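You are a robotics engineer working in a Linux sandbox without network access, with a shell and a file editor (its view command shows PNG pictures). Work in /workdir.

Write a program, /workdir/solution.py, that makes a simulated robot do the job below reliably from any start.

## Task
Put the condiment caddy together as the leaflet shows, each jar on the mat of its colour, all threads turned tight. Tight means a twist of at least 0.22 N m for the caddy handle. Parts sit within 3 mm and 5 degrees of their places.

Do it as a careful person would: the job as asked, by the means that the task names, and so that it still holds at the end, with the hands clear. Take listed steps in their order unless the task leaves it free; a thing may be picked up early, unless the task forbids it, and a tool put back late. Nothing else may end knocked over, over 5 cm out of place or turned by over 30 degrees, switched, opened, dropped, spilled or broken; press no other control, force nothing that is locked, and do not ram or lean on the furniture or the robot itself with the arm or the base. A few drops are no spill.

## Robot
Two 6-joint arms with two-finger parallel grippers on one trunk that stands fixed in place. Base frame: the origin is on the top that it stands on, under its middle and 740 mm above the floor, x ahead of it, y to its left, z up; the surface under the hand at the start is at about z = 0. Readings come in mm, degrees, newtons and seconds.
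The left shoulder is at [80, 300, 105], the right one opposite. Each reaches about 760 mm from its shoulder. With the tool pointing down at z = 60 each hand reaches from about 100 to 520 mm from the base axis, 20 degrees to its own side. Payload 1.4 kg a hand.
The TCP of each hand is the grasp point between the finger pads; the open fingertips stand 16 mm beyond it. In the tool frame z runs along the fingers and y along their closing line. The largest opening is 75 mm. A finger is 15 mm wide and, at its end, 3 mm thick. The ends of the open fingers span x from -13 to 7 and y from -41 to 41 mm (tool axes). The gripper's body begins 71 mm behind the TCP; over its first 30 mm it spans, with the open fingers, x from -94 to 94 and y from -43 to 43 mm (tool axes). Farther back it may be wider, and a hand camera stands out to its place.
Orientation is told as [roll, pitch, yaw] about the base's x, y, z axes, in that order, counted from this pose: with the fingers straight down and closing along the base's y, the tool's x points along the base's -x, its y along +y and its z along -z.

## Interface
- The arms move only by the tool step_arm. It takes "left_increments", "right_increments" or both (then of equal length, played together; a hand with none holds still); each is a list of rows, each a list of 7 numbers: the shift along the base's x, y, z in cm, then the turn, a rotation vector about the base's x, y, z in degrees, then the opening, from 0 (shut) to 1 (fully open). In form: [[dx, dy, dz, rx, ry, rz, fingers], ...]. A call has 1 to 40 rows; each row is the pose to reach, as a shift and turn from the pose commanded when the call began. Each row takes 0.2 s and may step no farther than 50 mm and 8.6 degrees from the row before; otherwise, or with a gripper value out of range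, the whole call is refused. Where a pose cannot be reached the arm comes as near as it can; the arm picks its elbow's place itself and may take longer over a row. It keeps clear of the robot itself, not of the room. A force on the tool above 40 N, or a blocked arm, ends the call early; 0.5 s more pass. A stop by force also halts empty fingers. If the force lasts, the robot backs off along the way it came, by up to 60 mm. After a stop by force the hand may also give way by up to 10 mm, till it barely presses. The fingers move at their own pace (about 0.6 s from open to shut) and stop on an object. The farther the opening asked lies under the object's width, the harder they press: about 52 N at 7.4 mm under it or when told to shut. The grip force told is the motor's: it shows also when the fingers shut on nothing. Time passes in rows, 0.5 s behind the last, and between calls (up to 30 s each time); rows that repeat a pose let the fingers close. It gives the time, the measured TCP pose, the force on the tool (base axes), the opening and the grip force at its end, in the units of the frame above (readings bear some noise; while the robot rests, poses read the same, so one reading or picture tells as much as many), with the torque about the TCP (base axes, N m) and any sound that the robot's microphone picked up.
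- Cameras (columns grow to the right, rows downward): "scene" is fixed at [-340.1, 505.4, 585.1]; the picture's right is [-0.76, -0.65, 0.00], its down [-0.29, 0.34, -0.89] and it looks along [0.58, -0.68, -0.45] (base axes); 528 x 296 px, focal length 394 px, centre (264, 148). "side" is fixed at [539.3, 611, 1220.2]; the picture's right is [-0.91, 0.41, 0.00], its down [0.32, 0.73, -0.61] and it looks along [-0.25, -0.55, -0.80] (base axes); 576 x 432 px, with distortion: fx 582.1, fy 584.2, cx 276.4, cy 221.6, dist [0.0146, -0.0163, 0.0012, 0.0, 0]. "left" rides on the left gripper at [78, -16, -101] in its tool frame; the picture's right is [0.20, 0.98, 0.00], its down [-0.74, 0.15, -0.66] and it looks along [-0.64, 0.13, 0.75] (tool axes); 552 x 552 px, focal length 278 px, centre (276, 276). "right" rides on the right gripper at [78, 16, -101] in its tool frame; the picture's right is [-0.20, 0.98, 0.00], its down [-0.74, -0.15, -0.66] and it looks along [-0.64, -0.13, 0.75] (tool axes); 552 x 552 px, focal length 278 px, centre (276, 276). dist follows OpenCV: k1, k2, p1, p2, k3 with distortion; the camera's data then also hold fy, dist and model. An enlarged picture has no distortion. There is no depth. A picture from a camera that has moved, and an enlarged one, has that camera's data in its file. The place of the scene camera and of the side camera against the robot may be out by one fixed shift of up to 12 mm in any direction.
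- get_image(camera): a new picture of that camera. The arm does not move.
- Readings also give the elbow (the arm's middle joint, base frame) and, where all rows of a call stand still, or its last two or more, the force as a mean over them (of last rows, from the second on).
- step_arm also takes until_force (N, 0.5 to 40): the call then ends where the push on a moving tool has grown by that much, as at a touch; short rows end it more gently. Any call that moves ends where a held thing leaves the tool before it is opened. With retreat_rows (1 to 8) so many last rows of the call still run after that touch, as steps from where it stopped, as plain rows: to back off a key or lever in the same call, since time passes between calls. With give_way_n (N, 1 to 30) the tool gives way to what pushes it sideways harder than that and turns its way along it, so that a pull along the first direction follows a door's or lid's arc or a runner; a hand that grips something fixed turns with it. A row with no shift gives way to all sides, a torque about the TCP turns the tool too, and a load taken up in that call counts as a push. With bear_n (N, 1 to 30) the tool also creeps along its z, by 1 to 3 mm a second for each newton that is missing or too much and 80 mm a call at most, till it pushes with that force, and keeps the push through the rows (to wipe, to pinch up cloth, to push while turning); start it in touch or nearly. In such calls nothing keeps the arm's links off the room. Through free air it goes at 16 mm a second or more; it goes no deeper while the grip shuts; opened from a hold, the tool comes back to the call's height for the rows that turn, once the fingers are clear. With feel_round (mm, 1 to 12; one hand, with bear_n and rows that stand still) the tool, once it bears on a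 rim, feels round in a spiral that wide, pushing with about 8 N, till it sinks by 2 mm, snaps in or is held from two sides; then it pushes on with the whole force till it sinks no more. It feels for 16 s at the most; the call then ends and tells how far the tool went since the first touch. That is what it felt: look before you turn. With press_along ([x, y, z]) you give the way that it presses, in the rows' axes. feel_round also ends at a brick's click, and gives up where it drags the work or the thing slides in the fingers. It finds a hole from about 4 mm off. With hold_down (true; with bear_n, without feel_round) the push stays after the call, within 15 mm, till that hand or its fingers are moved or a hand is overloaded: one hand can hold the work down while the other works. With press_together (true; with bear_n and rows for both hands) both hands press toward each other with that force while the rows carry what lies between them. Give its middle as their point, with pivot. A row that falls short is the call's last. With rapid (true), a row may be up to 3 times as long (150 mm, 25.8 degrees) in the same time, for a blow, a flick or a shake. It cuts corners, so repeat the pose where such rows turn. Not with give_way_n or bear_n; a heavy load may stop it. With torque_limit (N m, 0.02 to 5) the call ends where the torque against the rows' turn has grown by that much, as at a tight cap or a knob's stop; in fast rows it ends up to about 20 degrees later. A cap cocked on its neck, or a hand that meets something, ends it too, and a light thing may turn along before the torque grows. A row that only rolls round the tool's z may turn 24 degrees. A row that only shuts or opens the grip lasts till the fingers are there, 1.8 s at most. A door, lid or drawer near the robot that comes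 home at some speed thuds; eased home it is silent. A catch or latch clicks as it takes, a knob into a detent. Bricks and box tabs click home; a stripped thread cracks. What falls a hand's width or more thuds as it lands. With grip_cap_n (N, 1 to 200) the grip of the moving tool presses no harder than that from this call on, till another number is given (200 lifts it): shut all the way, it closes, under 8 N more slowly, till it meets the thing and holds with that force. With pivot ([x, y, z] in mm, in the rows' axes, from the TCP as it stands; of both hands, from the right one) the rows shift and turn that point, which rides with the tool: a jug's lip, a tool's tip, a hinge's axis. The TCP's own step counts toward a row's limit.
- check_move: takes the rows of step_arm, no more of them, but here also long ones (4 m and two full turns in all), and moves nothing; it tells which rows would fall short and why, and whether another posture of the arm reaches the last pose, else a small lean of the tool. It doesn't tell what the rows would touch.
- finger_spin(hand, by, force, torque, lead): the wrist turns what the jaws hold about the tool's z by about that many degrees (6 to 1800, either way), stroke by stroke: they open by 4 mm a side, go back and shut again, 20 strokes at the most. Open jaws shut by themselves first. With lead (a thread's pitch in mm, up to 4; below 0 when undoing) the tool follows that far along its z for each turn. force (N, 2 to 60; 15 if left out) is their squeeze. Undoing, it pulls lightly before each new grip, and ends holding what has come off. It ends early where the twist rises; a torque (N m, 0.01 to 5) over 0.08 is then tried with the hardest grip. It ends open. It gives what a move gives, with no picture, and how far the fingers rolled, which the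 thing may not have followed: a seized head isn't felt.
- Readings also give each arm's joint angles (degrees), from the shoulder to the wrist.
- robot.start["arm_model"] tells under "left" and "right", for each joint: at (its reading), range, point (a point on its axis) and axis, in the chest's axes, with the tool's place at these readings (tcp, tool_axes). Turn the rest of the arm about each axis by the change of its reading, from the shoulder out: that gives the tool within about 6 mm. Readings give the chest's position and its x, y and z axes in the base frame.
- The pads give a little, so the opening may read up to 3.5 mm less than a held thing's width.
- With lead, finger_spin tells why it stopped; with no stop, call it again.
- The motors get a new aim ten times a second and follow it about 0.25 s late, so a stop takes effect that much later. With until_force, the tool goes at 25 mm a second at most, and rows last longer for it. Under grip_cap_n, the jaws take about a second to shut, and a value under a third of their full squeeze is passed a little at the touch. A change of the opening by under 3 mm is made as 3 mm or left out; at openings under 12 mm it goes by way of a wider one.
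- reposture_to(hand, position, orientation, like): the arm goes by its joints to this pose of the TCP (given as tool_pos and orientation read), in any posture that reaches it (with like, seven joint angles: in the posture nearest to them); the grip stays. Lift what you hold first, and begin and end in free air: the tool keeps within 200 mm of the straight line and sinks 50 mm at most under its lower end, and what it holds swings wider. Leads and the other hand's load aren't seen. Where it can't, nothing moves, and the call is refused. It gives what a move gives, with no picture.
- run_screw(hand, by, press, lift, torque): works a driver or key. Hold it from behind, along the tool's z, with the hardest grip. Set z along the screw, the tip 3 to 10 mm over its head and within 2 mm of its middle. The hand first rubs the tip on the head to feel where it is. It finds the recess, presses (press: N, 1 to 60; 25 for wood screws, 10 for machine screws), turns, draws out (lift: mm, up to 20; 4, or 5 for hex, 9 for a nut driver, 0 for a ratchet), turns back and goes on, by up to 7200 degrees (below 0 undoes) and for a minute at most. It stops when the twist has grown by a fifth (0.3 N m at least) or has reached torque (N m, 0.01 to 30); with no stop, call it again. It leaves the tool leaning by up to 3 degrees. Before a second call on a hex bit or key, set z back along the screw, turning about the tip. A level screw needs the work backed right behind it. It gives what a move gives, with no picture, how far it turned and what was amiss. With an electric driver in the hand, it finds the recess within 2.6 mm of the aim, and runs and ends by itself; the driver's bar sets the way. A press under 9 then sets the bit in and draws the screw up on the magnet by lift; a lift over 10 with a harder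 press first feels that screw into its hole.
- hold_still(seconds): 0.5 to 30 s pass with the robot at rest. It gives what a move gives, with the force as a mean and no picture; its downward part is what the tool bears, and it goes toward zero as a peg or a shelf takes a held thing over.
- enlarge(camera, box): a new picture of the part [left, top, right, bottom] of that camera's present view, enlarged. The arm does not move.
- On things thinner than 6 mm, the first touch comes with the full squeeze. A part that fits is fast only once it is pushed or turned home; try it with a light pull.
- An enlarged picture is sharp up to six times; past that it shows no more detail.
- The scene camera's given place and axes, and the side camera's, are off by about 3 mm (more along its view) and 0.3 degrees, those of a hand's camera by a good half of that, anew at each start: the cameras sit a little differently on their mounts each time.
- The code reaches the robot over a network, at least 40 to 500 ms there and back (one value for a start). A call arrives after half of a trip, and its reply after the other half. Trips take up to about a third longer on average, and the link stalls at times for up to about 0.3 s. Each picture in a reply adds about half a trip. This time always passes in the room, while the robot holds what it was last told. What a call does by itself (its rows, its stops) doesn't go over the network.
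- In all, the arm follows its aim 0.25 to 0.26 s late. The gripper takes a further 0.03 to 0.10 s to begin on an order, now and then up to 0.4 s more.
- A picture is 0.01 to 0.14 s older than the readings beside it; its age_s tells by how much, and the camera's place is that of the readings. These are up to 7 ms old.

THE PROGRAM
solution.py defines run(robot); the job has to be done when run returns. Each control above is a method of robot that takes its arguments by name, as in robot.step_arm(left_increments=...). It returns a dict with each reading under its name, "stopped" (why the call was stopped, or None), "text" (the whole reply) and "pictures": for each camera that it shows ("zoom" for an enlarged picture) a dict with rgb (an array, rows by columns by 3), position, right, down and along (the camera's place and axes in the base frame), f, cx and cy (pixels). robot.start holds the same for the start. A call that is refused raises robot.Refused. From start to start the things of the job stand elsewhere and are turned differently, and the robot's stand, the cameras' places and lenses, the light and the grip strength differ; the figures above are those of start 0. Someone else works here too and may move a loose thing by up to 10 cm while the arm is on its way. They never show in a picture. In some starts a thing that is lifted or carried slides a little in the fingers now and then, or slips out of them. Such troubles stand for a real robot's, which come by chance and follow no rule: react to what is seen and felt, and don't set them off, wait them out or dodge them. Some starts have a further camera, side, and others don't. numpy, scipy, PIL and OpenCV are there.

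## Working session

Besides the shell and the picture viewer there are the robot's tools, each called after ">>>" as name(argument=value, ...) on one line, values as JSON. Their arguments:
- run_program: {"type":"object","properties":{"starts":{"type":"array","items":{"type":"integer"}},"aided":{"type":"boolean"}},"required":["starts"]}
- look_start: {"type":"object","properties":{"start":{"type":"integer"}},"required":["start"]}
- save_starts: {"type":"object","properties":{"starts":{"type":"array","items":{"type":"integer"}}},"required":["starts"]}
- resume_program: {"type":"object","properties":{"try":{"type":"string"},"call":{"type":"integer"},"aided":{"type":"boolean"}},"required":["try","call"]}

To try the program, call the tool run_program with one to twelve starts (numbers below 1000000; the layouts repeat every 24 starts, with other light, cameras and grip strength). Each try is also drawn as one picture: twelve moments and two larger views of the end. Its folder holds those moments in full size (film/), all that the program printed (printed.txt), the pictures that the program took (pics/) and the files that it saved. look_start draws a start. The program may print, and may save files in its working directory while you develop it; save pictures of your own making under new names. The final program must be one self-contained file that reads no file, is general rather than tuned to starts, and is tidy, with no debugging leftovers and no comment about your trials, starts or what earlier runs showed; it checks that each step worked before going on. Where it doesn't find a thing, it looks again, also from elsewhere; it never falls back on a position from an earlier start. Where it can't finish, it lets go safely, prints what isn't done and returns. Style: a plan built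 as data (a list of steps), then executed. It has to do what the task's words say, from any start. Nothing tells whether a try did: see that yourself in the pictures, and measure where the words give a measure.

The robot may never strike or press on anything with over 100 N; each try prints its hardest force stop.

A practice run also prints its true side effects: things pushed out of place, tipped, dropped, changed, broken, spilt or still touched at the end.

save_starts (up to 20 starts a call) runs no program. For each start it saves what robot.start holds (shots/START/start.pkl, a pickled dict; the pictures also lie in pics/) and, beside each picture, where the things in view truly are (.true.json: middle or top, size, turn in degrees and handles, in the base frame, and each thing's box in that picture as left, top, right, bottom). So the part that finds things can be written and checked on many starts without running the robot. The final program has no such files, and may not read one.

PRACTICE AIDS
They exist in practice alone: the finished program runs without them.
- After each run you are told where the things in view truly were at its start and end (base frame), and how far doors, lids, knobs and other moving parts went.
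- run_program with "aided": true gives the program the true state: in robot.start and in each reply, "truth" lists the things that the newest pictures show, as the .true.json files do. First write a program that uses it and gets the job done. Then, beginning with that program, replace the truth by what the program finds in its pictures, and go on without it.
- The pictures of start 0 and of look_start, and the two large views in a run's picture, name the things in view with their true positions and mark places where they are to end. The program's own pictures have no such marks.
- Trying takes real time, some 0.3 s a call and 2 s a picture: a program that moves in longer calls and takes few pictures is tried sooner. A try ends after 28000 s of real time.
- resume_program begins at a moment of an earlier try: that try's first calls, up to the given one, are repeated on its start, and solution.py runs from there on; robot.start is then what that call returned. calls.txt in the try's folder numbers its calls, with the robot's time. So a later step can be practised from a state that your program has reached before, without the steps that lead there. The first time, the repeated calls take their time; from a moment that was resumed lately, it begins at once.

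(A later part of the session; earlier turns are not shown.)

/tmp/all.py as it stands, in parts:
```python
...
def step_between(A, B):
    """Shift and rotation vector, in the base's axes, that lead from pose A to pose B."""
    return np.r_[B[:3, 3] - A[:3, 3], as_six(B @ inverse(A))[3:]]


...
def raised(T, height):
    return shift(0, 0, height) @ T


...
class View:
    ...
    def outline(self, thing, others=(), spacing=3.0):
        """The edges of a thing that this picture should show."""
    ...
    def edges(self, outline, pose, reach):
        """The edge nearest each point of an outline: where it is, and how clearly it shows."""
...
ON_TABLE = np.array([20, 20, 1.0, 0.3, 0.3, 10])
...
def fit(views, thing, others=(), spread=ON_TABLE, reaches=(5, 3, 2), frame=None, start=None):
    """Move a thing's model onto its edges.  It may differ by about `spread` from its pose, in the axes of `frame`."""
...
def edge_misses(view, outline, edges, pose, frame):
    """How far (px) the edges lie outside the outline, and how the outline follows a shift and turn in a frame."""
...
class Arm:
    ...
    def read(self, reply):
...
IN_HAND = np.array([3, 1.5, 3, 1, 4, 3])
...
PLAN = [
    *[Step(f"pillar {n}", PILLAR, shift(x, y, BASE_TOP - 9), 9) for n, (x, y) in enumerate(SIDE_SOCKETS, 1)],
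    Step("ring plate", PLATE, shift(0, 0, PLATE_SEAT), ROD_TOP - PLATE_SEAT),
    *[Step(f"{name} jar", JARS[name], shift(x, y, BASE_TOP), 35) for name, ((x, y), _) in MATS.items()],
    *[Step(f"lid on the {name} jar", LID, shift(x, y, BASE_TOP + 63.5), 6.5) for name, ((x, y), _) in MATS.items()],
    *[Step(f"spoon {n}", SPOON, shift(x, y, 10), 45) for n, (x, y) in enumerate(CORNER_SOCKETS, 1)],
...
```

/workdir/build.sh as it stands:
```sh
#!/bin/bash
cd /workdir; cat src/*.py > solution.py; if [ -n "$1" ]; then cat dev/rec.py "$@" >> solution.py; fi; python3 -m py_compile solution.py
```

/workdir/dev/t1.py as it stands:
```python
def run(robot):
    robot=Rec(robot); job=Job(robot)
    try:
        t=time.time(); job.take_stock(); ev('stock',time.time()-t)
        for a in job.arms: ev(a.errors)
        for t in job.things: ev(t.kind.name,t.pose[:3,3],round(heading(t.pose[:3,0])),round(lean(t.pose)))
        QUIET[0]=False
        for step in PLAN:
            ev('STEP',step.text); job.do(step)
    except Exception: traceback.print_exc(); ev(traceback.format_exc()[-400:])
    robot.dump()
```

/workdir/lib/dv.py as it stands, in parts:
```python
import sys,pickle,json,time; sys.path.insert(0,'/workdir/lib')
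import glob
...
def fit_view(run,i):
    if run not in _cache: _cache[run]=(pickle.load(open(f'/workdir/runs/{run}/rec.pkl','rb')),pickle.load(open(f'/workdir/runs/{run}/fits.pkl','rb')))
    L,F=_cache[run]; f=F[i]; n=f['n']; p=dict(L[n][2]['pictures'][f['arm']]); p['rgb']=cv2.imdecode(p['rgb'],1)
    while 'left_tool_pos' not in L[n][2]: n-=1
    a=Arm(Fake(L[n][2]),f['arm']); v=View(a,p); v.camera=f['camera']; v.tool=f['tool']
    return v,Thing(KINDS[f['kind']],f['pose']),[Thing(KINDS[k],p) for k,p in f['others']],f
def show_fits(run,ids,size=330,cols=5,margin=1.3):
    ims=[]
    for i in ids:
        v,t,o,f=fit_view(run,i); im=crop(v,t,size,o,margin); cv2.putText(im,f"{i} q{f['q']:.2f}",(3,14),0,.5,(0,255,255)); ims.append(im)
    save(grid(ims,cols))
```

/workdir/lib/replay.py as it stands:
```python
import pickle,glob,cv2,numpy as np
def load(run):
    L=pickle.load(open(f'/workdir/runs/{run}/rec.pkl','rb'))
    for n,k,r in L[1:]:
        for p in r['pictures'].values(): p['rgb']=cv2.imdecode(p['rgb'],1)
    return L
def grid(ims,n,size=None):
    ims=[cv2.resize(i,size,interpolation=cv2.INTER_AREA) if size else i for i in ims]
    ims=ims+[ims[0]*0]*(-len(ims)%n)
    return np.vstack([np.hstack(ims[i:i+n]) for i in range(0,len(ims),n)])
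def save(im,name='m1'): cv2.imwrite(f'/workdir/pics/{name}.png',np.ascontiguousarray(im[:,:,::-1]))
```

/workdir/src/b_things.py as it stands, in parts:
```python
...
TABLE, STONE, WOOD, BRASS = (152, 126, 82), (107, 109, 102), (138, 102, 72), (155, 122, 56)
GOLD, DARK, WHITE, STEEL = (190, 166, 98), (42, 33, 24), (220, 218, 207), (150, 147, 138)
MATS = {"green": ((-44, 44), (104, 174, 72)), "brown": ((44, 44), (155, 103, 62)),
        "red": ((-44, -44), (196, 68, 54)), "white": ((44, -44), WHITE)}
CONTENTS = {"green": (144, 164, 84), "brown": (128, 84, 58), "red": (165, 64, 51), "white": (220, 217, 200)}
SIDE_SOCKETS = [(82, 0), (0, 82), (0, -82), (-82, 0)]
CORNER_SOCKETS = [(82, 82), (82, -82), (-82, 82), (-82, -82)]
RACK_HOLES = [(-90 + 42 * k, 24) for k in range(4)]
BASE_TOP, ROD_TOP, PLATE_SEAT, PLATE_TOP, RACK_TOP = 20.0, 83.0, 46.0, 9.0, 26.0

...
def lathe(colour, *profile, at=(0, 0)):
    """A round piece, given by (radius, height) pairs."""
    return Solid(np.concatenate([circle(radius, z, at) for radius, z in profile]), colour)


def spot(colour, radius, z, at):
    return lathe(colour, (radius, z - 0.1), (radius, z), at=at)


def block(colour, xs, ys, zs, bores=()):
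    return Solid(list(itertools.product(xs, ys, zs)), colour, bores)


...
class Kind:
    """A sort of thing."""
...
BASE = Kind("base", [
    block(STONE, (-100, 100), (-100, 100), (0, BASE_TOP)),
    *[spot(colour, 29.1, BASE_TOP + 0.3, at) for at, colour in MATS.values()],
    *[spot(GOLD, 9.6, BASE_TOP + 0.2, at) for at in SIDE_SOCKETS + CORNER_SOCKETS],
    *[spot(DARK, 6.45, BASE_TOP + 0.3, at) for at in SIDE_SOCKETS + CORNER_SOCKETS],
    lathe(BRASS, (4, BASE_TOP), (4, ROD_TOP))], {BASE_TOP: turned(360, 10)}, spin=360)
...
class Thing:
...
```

View /workdir/pics/m1.png

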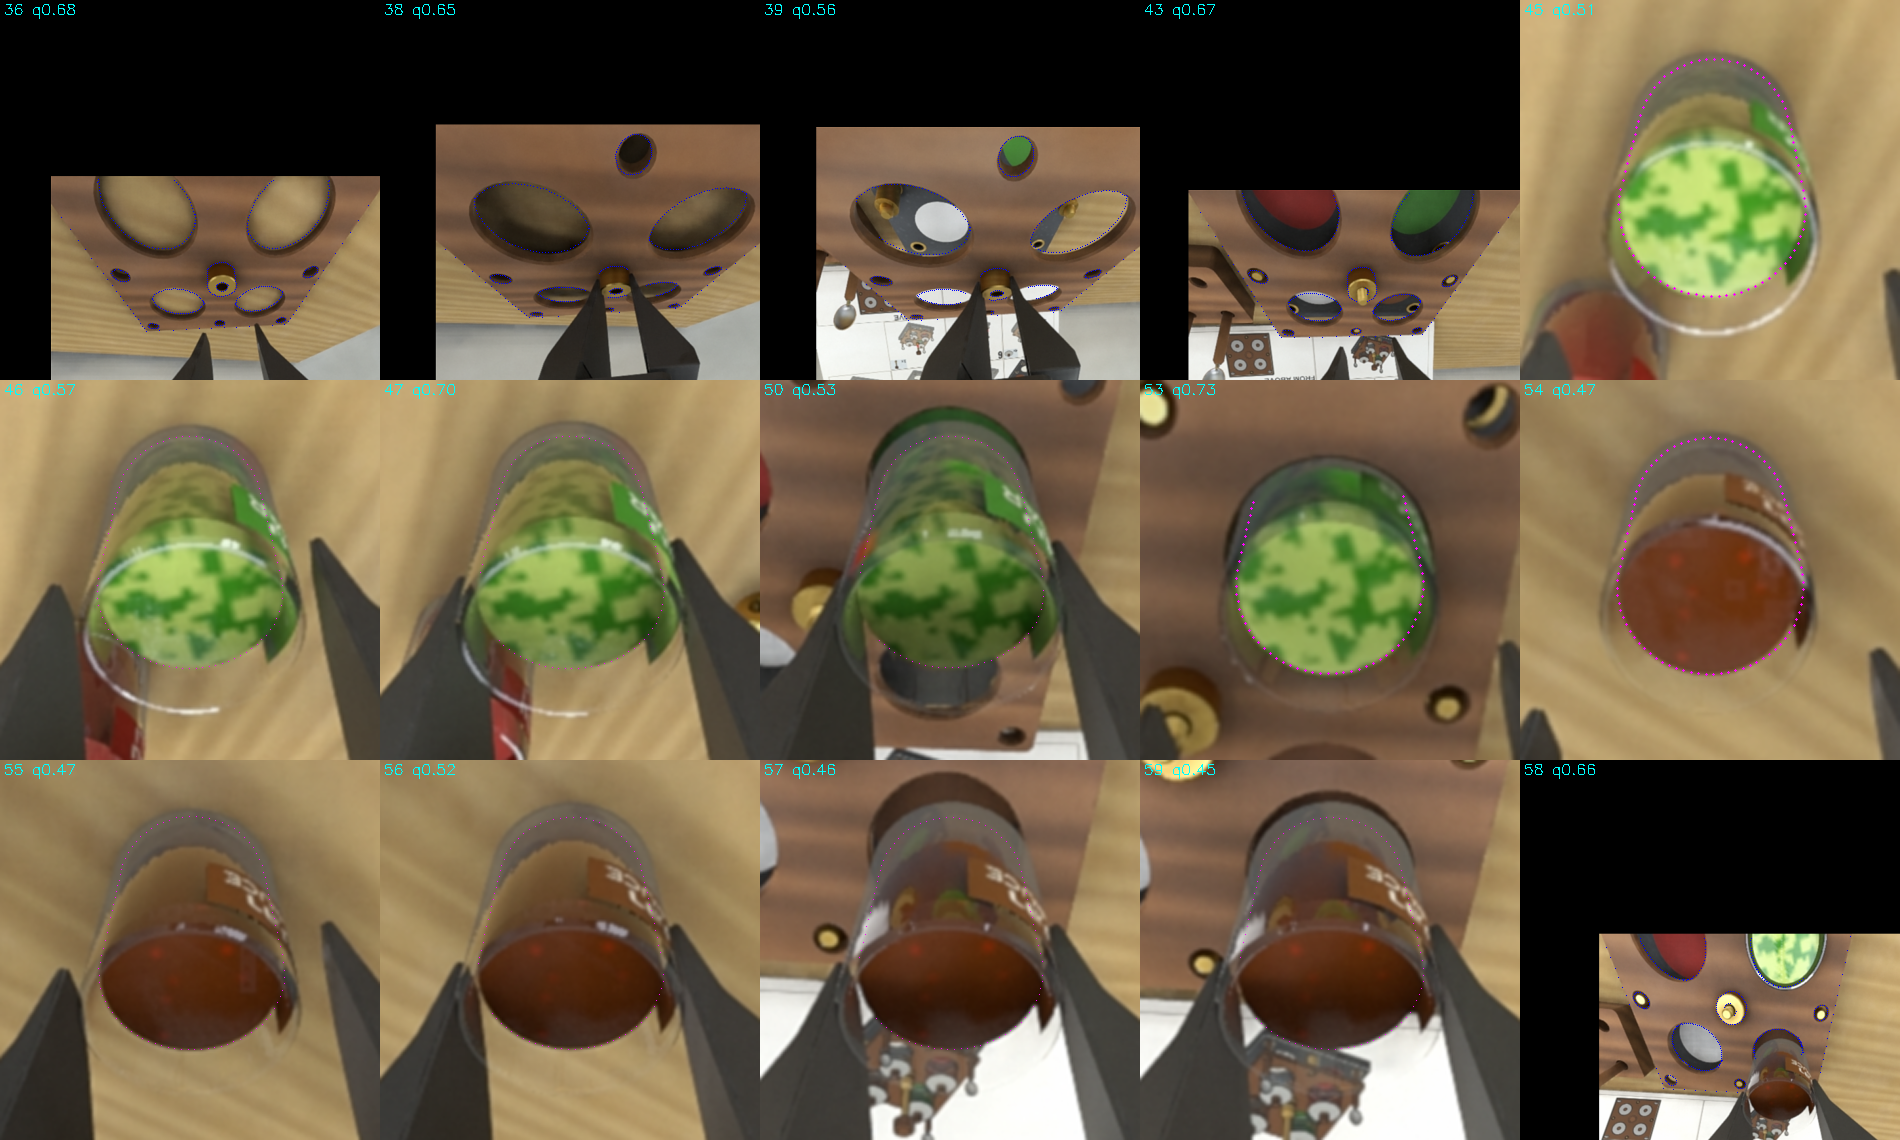

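```bash
cd /workdir
mkdir -p bak; cp -r src bak/src1
cat > lib/dims.py <<'E'
import sys; sys.path.insert(0,'/workdir/lib')
from dv import *
def cost(kinds,data):
    tot=0; qs=[]
    for v,t,o,f in data:
        k=kinds(t.kind); th=Thing(k,t.pose)
        r=fit([v],th,o,IN_HAND*[1,1,1,1,.3,1] if f['held'] else ON_TABLE*[1,1,.7,1,1,1],(3,2),v.tool if f['held'] else None)
        ol=v.outline(Thing(k,r.pose),o); e,c=v.edges(ol,r.pose,2); m,_=edge_misses(v,ol,e,r.pose,np.eye(4))
        d=step_between(t.pose,r.pose)
        tot+=np.mean(c*np.exp(-m*m/1.0))-0.01*(d[2]**2 if not f['held'] else 0); qs.append(r.quality)
    return tot/len(data),qs
def optimise(make,p,data,steps=(1,.5,.25)):
    p=dict(p); best,qs=cost(make(**p),data); print('start %.3f'%best,np.round(qs,2)*100)
    for st in steps:
        for k in p:
            for sg in (1,-1):
                moved=False
                while True:
                    q=dict(p); q[k]+=sg*st; c,qq=cost(make(**q),data)
                    if c>best+1e-3: p,best,qs,moved=q,c,qq,True
                    else: break
                if moved: break
        print('%.3f'%best,p,np.round(qs,2)*100,flush=True)
    return p
def data_of(run,ids,dz=0):
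    D=[fit_view(run,i) for i in ids]
    for v,t,o,f in D:
        v.camera=raised(v.camera,dz); v.tool=raised(v.tool,dz)
        for x in o:
            if x.kind is not BASE and x.pose[2,3]>5: x.pose=raised(x.pose,dz)
        if f['held'] or t.pose[2,3]>5: t.pose=raised(t.pose,dz)
        else: t.pose=t.pose.copy(); t.pose[2,3]=0
    return D
E
python3 - <<'E'
s=open('src/b_things.py').read()
s=s.replace("= 20.0, 83.0, 46.0, 9.0, 26.0","= 22.0, 83.0, 48.0, 9.0, 28.0")
open('src/b_things.py','w').write(s)
E
cat > /tmp/v.py <<'E'
import sys; sys.path.insert(0,'lib')
from dims import *
if sys.argv[1]=='plate':
    D=data_of('013_start0',[36,37,38,39,43,49,51,52,58],2)
    def mk(top,big,small,boss,bt,half):
        k=Kind('p',[block(WOOD,(-half,half),(-half,half),(0,top),[(*at,big) for at,_ in MATS.values()]+[(*at,small) for at in SIDE_SOCKETS+CORNER_SOCKETS]),lathe(GOLD,(boss,top),(boss,bt)),spot(DARK,5,bt+.1,(0,0))],{},spin=90)
        return lambda _:k
    optimise(mk,dict(top=9,big=27.2,small=6,boss=12,bt=23,half=94),D)
else:
    D=data_of('013_start0',[45,46,47,48,50,53,54,55,56,57,59],2)
    def mk(r,level,rg,z0,zg):
        return lambda k:Kind('j',[lathe((120,112,100),(rg,z0),(rg,zg)),lathe(CONTENTS[k.name.split()[0]],(r,zg),(r,level))],{})
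    optimise(mk,dict(r=23.3,level=55,rg=26,z0=1,zg=18),D,(2,1,.5,.25))
E
(timeout 500 python3 /tmp/v.py plate > /tmp/o1 &  timeout 500 python3 /tmp/v.py jar > /tmp/o2; wait); cat /tmp/o1 /tmp/o2
```

```text
start 0.504 [68. 64. 64. 61. 68. 84. 81. 81. 74.]
0.653 {'top': 7, 'big': 27.2, 'small': 6, 'boss': 11, 'bt': 22, 'half': 95} [90. 85. 89. 87. 92. 79. 79. 85. 70.]
0.673 {'top': 7, 'big': 27.2, 'small': 6.5, 'boss': 11.5, 'bt': 22, 'half': 94.5} [90. 86. 85. 88. 93. 88. 91. 89. 73.]
0.702 {'top': 7, 'big': 27.45, 'small': 6.5, 'boss': 11.5, 'bt': 22, 'half': 94.5} [91. 89. 86. 90. 91. 88. 91. 88. 75.]
start 0.555 [71. 66. 67. 65. 69. 72. 67. 67. 64. 59. 62.]
0.565 {'r': 23.3, 'level': 53, 'rg': 26, 'z0': 1, 'zg': 18} [68. 68. 68. 69. 69. 70. 68. 67. 64. 58. 62.]
0.629 {'r': 23.3, 'level': 54, 'rg': 27, 'z0': 1, 'zg': 22} [72. 67. 67. 77. 78. 76. 71. 79. 78. 72. 75.]
0.629 {'r': 23.3, 'level': 54, 'rg': 27, 'z0': 1, 'zg': 22} [72. 67. 67. 77. 78. 76. 71. 79. 78. 72. 75.]
0.638 {'r': 23.3, 'level': 53.75, 'rg': 26.75, 'z0': 0.75, 'zg': 22.25} [71. 67. 66. 77. 78. 73. 70. 78. 76. 73. 74.]
```

```bash
cd /workdir && ls -la . src dev lib runs bak 2>/dev/null | head -120 && cat build.sh && wc -l src/*.py dev/*.py lib/*.py
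```

```text
.:
total 128
drwxr-xr-x 11 agent agent  4096 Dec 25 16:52 .
drwxr-xr-x 22 root  root   4096 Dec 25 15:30 ..
drwxr-xr-x  2 agent agent  4096 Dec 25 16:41 __pycache__
drwxr-xr-x  3 agent agent  4096 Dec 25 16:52 bak
-rwxr-xr-x  1 agent agent   148 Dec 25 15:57 build.sh
-rw-r--r--  1 agent agent   910 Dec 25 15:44 cal1.py
-rw-r--r--  1 agent agent   784 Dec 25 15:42 cal2.py
-rw-r--r--  1 agent agent  1877 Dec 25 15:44 cal3.py
drwxr-xr-x  2 agent agent  4096 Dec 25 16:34 dev
-rw-r--r--  1 agent agent  1021 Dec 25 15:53 exp.py
drwxr-xr-x  2 agent agent  4096 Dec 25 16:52 lib
drwxr-xr-x  2 agent agent  4096 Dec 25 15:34 pics
drwxr-xr-x 20 agent agent  4096 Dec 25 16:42 runs
drwxr-xr-x 14 agent agent  4096 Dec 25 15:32 shots
-rw-r--r--  1 agent agent 56516 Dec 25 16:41 solution.py
drwxr-xr-x  2 agent agent  4096 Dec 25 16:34 src
drwxr-xr-x  3 agent agent  4096 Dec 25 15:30 start0
-rw-r--r--  1 agent agent   715 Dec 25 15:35 tr.py

bak:
total 12
drwxr-xr-x  3 agent agent 4096 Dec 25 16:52 .
drwxr-xr-x 11 agent agent 4096 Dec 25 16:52 ..
drwxr-xr-x  2 agent agent 4096 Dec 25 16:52 src1

dev:
total 20
drwxr-xr-x  2 agent agent 4096 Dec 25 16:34 .
drwxr-xr-x 11 agent agent 4096 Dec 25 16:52 ..
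-rw-r--r--  1 agent agent 1899 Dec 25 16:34 rec.py
-rw-r--r--  1 agent agent  593 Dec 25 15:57 survey.py
-rw-r--r--  1 agent agent  468 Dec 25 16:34 t1.py

lib:
total 40
drwxr-xr-x  2 agent agent 4096 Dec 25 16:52 .
drwxr-xr-x 11 agent agent 4096 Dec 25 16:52 ..
-rw-r--r--  1 agent agent 1476 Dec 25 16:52 dims.py
-rw-r--r--  1 agent agent 3857 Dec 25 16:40 dv.py
-rw-r--r--  1 agent agent 1072 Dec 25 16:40 fric.py
-rw-r--r--  1 agent agent 2174 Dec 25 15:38 kin.py
-rw-r--r--  1 agent agent 1541 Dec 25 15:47 meas.py
-rw-r--r--  1 agent agent 1282 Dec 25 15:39 mv.py
-rw-r--r--  1 agent agent  548 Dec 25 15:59 replay.py
-rw-r--r--  1 agent agent 3700 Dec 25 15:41 vis0.py

runs:
total 80
drwxr-xr-x 20 agent agent 4096 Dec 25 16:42 .
drwxr-xr-x 11 agent agent 4096 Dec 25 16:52 ..
drwxr-xr-x  3 agent agent 4096 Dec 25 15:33 002_start1
drwxr-xr-x  4 agent agent 4096 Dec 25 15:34 003_start0
drwxr-xr-x  4 agent agent 4096 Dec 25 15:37 004_start0
drwxr-xr-x  4 agent agent 4096 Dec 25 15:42 005_start0
drwxr-xr-x  4 agent agent 4096 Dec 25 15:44 006_start1
drwxr-xr-x  4 agent agent 4096 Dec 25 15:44 006_start2
drwxr-xr-x  4 agent agent 4096 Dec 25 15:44 006_start4
drwxr-xr-x  4 agent agent 4096 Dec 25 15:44 006_start6
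drwxr-xr-x  4 agent agent 4096 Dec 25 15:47 007_start0
drwxr-xr-x  4 agent agent 4096 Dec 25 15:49 008_start0
drwxr-xr-x  4 agent agent 4096 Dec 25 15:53 009_start7
drwxr-xr-x  4 agent agent 4096 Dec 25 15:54 010_start7
drwxr-xr-x  4 agent agent 4096 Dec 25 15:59 011_start0
drwxr-xr-x  4 agent agent 4096 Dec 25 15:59 011_start3
drwxr-xr-x  4 agent agent 4096 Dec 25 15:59 011_start7
drwxr-xr-x  4 agent agent 4096 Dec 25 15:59 011_start8
drwxr-xr-x  4 agent agent 4096 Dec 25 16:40 012_start0
drwxr-xr-x  4 agent agent 4096 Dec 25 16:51 013_start0

src:
total 80
drwxr-xr-x  2 agent agent  4096 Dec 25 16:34 .
drwxr-xr-x 11 agent agent  4096 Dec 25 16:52 ..
-rw-r--r--  1 agent agent  5562 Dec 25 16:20 a_geometry.py
-rw-r--r--  1 agent agent  6980 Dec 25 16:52 b_things.py
-rw-r--r--  1 agent agent 13740 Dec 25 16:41 c_vision.py
-rw-r--r--  1 agent agent  5234 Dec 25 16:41 d_arm.py
-rw-r--r--  1 agent agent  4122 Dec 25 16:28 e_survey.py
-rw-r--r--  1 agent agent  9465 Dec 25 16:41 f_planning.py
-rw-r--r--  1 agent agent  9046 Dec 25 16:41 g_job.py
#!/bin/bash
cd /workdir; cat src/*.py > solution.py; if [ -n "$1" ]; then cat dev/rec.py "$@" >> solution.py; fi; python3 -m py_compile solution.py
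  168 src/a_geometry.py
  144 src/b_things.py
  257 src/c_vision.py
  115 src/d_arm.py
   81 src/e_survey.py
  203 src/f_planning.py
  205 src/g_job.py
   39 dev/rec.py
   15 dev/survey.py
   11 dev/t1.py
   33 lib/dims.py
   68 lib/dv.py
   18 lib/fric.py
   44 lib/kin.py
   25 lib/meas.py
   23 lib/mv.py
   11 lib/replay.py
   71 lib/vis0.py
 1531 total
```

```bash
cd /workdir && cat src/a_geometry.py src/b_things.py
```

```text
"""Assemble the condiment caddy as its leaflet shows.

The hand cameras survey the table, both arms are calibrated on the caddy's base, and then PLAN is
carried out step by step.  Every part is located by fitting its edges in a picture: before it is
taken, while it is held and after it has been put down.  Units are mm, degrees and newtons.
"""
import functools
import itertools
import math
from dataclasses import dataclass, field

import cv2
import numpy as np
from scipy import fft
from scipy.optimize import least_squares
from scipy.spatial import ConvexHull

# ---------------------------------------------------------------- poses (4 x 4 matrices)

X, Y, Z = np.eye(3)
FINGERS_DOWN = np.diag([-1.0, 1.0, -1.0, 1.0])


class Trouble(Exception):
    """An action did not work out."""


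def shift(x, y=None, z=None):
    T = np.eye(4)
    T[:3, 3] = x if y is None else (x, y, z)
    return T


def turn(axis, degrees=1.0):
    T = np.eye(4)
    T[:3, :3] = cv2.Rodrigues(np.multiply(axis, math.radians(degrees)))[0]
    return T


def nudge(six):
    """The pose that a shift and a rotation vector describe."""
    T = turn(six[3:])
    T[:3, 3] = six[:3]
    return T


def as_six(T):
    R = T[:3, :3]
    axis = np.array([R[2, 1] - R[1, 2], R[0, 2] - R[2, 0], R[1, 0] - R[0, 1]]) / 2
    sine = np.linalg.norm(axis)
    return np.r_[T[:3, 3], axis * math.degrees(math.atan2(sine, (R.trace() - 1) / 2)) / max(sine, 1e-12)]


def inverse(T):
    return np.linalg.inv(T)


def carried(T, points):
    return np.asarray(points, float) @ T[:3, :3].T + T[:3, 3]


def step_between(A, B):
    """Shift and rotation vector, in the base's axes, that lead from pose A to pose B."""
    return np.r_[B[:3, 3] - A[:3, 3], as_six(B @ inverse(A))[3:]]


def stepped(T, six):
    return shift(T[:3, 3] + six[:3]) @ turn(six[3:]) @ shift(-T[:3, 3]) @ T


def line(A, B, count):
    """Poses on the straight way from A (left out) to B."""
    six = step_between(A, B)
    return [stepped(A, six * k / count) for k in range(1, count + 1)]


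def raised(T, height):
    return shift(0, 0, height) @ T


def standing(x, y, z=0.0, yaw=0.0):
    return shift(x, y, z) @ turn(Z, yaw)


def tool_pose(point, yaw, tilt):
    """Tool at a point, its camera looking toward yaw, its fingers tilted forward from straight down."""
    return shift(point) @ turn(Z, yaw) @ turn(Y, -tilt) @ FINGERS_DOWN


def heading(vector):
    return math.degrees(math.atan2(vector[1], vector[0]))


def lean(T):
    return math.degrees(math.acos(np.clip(T[2, 2], -1, 1)))


def wrapped(angle, period=360):
    return (angle + period / 2) % period - period / 2


def apart(A, B):
    """Level distance between two poses."""
    return math.hypot(*(A[:2, 3] - B[:2, 3]))


def unit(vectors):
    return vectors / np.maximum(np.linalg.norm(vectors, axis=-1, keepdims=True), 1e-9)


# ---------------------------------------------------------------- the arms' build

SIDES = {"left": 1, "right": -1}
SHOULDER_OUT, UPPER_ARM, FOREARM, ELBOW_ZERO, WRIST = 20.0, 264.0, 252.2, 13.76, 73.94
WRIST_TO_TCP = np.array([44.0, 0.0, 166.4])
JOINT_LOW = np.array([-140.0, -60.0, 25.0, -88.0, -88.0, -118.0])
JOINT_HIGH = np.array([140.0, 110.0, 170.0, 88.0, 88.0, 118.0])
FULL_OPENING = 75.0
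HOME = np.array([0.0, 25.0, 76.0, 80.0, 0.0, 0.0])


def arm_root(side):
    return np.array([60.0, 300.0 * side, 105.2])


def forward(side, q):
    """Tool pose for the joints: swing, shoulder, elbow, wrist pitch, wrist yaw, roll."""
    upper, fore, wrist = np.radians([q[1], q[1] + q[2] - ELBOW_ZERO, q[1] + q[2] + q[3]])
    out = SHOULDER_OUT + UPPER_ARM * math.sin(upper) + FOREARM * math.sin(fore) + WRIST * math.sin(wrist)
    up = UPPER_ARM * math.cos(upper) + FOREARM * math.cos(fore) + WRIST * math.cos(wrist)
    return (shift(arm_root(side)) @ turn(Z, q[0]) @ shift(out, 0, up) @ turn(Y, math.degrees(wrist))
            @ turn(X, q[4]) @ turn(Z, q[5]) @ shift(WRIST_TO_TCP))


def backward(side, T):
    """Joints for a tool pose, or None where the arm is too short."""
    centre = T[:3, 3] - T[:3, :3] @ WRIST_TO_TCP - arm_root(side)
    swing = heading(centre)
    R = turn(Z, -swing)[:3, :3] @ T[:3, :3]
    pitch = math.atan2(R[0, 2], R[2, 2])
    out = math.hypot(centre[0], centre[1]) - SHOULDER_OUT - WRIST * math.sin(pitch)
    up = centre[2] - WRIST * math.cos(pitch)
    cosine = (out ** 2 + up ** 2 - UPPER_ARM ** 2 - FOREARM ** 2) / (2 * UPPER_ARM * FOREARM)
    if abs(cosine) > 1:
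        return None
    bend = math.acos(cosine)
    shoulder = math.atan2(out, up) - math.atan2(FOREARM * math.sin(bend), UPPER_ARM + FOREARM * cosine)
    q = np.degrees([0, shoulder, bend, pitch - shoulder - bend, -math.asin(R[1, 2]), math.atan2(R[1, 0], R[1, 1])])
    return wrapped(q + [swing, 0, ELBOW_ZERO, -ELBOW_ZERO, 0, 0])


def gravity_torques(q):
    """About how hard the arm's own weight turns the shoulder, the elbow and the wrist (N m)."""
    upper, fore, wrist = np.sin(np.radians([q[1], q[1] + q[2] - ELBOW_ZERO, q[1] + q[2] + q[3]]))
    return np.cumsum([1.3 * wrist, 4.8 * fore, 8.1 * upper])[::-1]


# An arm's errors: joint zeros (6), sag per N m (3), shift of its foot (3), seat of its camera (6).
ERROR_MEAN = np.r_[np.zeros(6), 0.04, 0.08, 0.25, np.zeros(9)]
ERROR_SPREAD = np.r_[0.6, 0.6, 0.8, 3, 3, 3, 0.015, 0.08, 0.15, 20, 20, 20, 1.2, 1.2, 1.2, 0.15, 0.15, 0.15]


def joint_errors(errors, q):
    return errors[:6] + np.r_[0, errors[6:9] * gravity_torques(q), 0, 0]


def true_tool(side, errors, q):
    return shift(errors[9:12]) @ forward(side, q + joint_errors(errors, q))


# ---------------------------------------------------------------- what the things look like

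TABLE, STONE, WOOD, BRASS = (152, 126, 82), (107, 109, 102), (138, 102, 72), (155, 122, 56)
GOLD, DARK, WHITE, STEEL = (190, 166, 98), (42, 33, 24), (220, 218, 207), (150, 147, 138)
MATS = {"green": ((-44, 44), (104, 174, 72)), "brown": ((44, 44), (155, 103, 62)),
        "red": ((-44, -44), (196, 68, 54)), "white": ((44, -44), WHITE)}
CONTENTS = {"green": (144, 164, 84), "brown": (128, 84, 58), "red": (165, 64, 51), "white": (220, 217, 200)}
SIDE_SOCKETS = [(82, 0), (0, 82), (0, -82), (-82, 0)]
CORNER_SOCKETS = [(82, 82), (82, -82), (-82, 82), (-82, -82)]
RACK_HOLES = [(-90 + 42 * k, 24) for k in range(4)]
BASE_TOP, ROD_TOP, PLATE_SEAT, PLATE_TOP, RACK_TOP = 22.0, 83.0, 48.0, 9.0, 28.0


class Solid:
    """A convex piece of a thing.  Without a colour it is an obstacle that pictures do not show."""

    def __init__(self, corners, colour=None, bores=()):
        self.corners, self.colour, self.bores = np.array(corners, float), colour, bores
        self.planes = np.unique(ConvexHull(self.corners).equations.round(5), axis=0)
        self.middle = (self.corners.min(0) + self.corners.max(0)) / 2
        self.half = self.corners.max(0) - self.middle
        self.flat = self.half[2] < 0.5
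        self.radius = np.linalg.norm(self.corners - self.middle, axis=1).max()

    def distance(self, points):
        return (points @ self.planes[:, :3].T + self.planes[:, 3]).max(-1)

    def hit(self, eye, rays):
        """How far each ray from the eye goes before it meets the piece."""
        depth = np.full(len(rays), np.inf)
        offset = self.middle - eye
        near = np.flatnonzero(offset @ offset - (rays @ offset) ** 2 < self.radius ** 2)
        rays = rays[near]
        speed = rays @ self.planes[:, :3].T + 1e-12
        reach = -(self.planes[:, :3] @ eye + self.planes[:, 3]) / speed
        enter = np.where(speed < 0, reach, 0).max(1)
        leave = np.where(speed > 0, reach, 1e5).min(1)
        met = enter < leave
        for x, y, radius in self.bores:
            ends = eye[:2] + rays[:, :2] * np.array([enter, leave])[..., None]
            met &= np.linalg.norm(ends - (x, y), axis=-1).max(0) > radius
        depth[near[met]] = enter[met]
        return depth


def circle(radius, z, at=(0, 0), count=32):
    angles = np.arange(count) * 2 * math.pi / count
    return np.c_[at[0] + radius * np.cos(angles), at[1] + radius * np.sin(angles), np.full(count, z)]


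def lathe(colour, *profile, at=(0, 0)):
    """A round piece, given by (radius, height) pairs."""
    return Solid(np.concatenate([circle(radius, z, at) for radius, z in profile]), colour)


def spot(colour, radius, z, at):
    return lathe(colour, (radius, z - 0.1), (radius, z), at=at)


def block(colour, xs, ys, zs, bores=()):
    return Solid(list(itertools.product(xs, ys, zs)), colour, bores)


def capsule(start, end, radius):
    ball = radius * 1.1 * unit(np.array([p for p in itertools.product((-1, 0, 1), repeat=3) if any(p)]))
    return Solid(np.r_[ball + start, ball + end])


ROUND = 15


def turned(span, step, rest=np.eye(4)):
    return [turn(Z, yaw) @ rest for yaw in range(0, span, step)]


@dataclass(eq=False)
class Kind:
    """A sort of thing."""
    name: str
    solids: list
    rests: dict         # the poses in which it can rest on the table, by the height at which they show best
    grip: float = 0.0   # how far down on it the fingertips reach
    width: float = 0.0  # how wide it is there
    spin: int = ROUND   # a turn by this angle about its axis changes nothing


UPRIGHT = [np.eye(4)]
BASE = Kind("base", [
    block(STONE, (-100, 100), (-100, 100), (0, BASE_TOP)),
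    *[spot(colour, 29.1, BASE_TOP + 0.3, at) for at, colour in MATS.values()],
    *[spot(GOLD, 9.6, BASE_TOP + 0.2, at) for at in SIDE_SOCKETS + CORNER_SOCKETS],
    *[spot(DARK, 6.45, BASE_TOP + 0.3, at) for at in SIDE_SOCKETS + CORNER_SOCKETS],
    lathe(BRASS, (4, BASE_TOP), (4, ROD_TOP))], {BASE_TOP: turned(360, 10)}, spin=360)
PLATE = Kind("ring plate", [
    block(WOOD, (-94, 94), (-94, 94), (0, PLATE_TOP), [(*at, 27.2) for at, _ in MATS.values()]),
    *[spot(DARK, 6.3, PLATE_TOP + 0.1, at) for at in SIDE_SOCKETS + CORNER_SOCKETS],
    lathe(GOLD, (12, PLATE_TOP), (12, 23)), spot(DARK, 5, 23.1, (0, 0))], {PLATE_TOP: turned(90, 6)}, 11.5, 24, 90)
RACK = Kind("rack", [
    block(WOOD, (-112, 112), (-42, 42), (0, RACK_TOP)), spot(DARK, 13, RACK_TOP + 0.1, (88, 0)),
    *[spot(DARK, 7, RACK_TOP + 0.1, (x, -y)) for x, y in RACK_HOLES]], {RACK_TOP: turned(360, 6)}, spin=360)
LEAFLET = Kind("leaflet", [Solid([(x, y, z) for y in (-210, 210) for x, z in ((-100, 0), (0, 280), (100, 0))], WHITE)],
               {0: turned(180, 6)}, spin=180)
PILLAR = Kind("pillar", [
    lathe(BRASS, (3.5, 0), (5, 2.5), (5, 9)), lathe(BRASS, (9, 9), (9, 35)), lathe(BRASS, (5, 35), (5, 41.5), (3.5, 44))],
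    {20: UPRIGHT, 10: turned(180, 15, shift(-22, 0, 9) @ turn(Y, 90))}, 15, 18)
LID = Kind("lid", [
    lathe(WHITE, (18, 0), (21.5, 3), (21.5, 6.5)), lathe(WHITE, (26.5, 6.5), (26.5, 8.7), (8, 14)),
    lathe(WOOD, (6, 14), (8, 17), (8, 28), (6, 30))], {12: UPRIGHT}, 16, 16)
JARS = {name: Kind(name + " jar", [lathe(colour, (23.5, 3), (23.5, 54)), lathe(None, (26, 0), (26, 70))],
                   {50: UPRIGHT}, 43, 52) for name, colour in CONTENTS.items()}
HANDLE = Kind("handle", [
    lathe(BRASS, (11.5, 0), (11.5, 18), (6, 26)), lathe(BRASS, (6, 26), (6, 88)),
    lathe(WOOD, (14, 88), (17, 91), (17, 111), (14, 114))],
    {14: turned(360, 10, shift(-57, 0, 11.5) @ turn(Y, 86.6)), 110: UPRIGHT}, 88, 34)
SPOON = Kind("spoon", [
    lathe(WOOD, (3.5, 0), (5, 2), (5, 85)),
    Solid([(x * width, y, z) for width, z in ((3, 85), (8, 94), (11, 104), (9, 115), (3, 121))
           for x in (-1, 1) for y in (-3, 3)], STEEL)], {5: turned(360, 10, shift(-60, 0, 5) @ turn(Y, 90))}, 93, 22, 360)
TRUNK = Kind("trunk", [
    lathe(None, (52, 0), (50, 110)), capsule((0, 0, 100), (-100, 0, 700), 30),
    *[block(None, (24, 100), (y - 102, y + 102), (0, 12)) for y in (-300, 300)],
    *[lathe(None, (48, 0), (48, 140), at=(60, y)) for y in (-300, 300)]], {})


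@dataclass(eq=False)
class Thing:
    kind: Kind
    pose: np.ndarray

    def pieces(self):
        return [(self.pose, solid) for solid in self.kind.solids]


@functools.lru_cache(None)
def hand_solids(width, side):
    """Fingers, palm, wrist and camera, in the tool's frame."""
    section = [(16, -5, 7, 3), (-9, -25, 7, 10), (-35, -45, 8, 17), (-54, -95, 7, 23)]
    fingers = [Solid([(x, sign * (width / 2 + y), z) for z, back, front, thick in pair
                      for x in (back, front) for y in (0, thick)])
               for sign in (-1, 1) for pair in zip(section, section[1:])]
    return (*fingers, block(None, (-92, 0), (-44, 44), (-86, -58)), lathe(None, (30, -170), (30, -86), at=(-44, 0)),
            block(None, (64, 100), (-16 * side - 16, -16 * side + 16), (-130, -98)))
```

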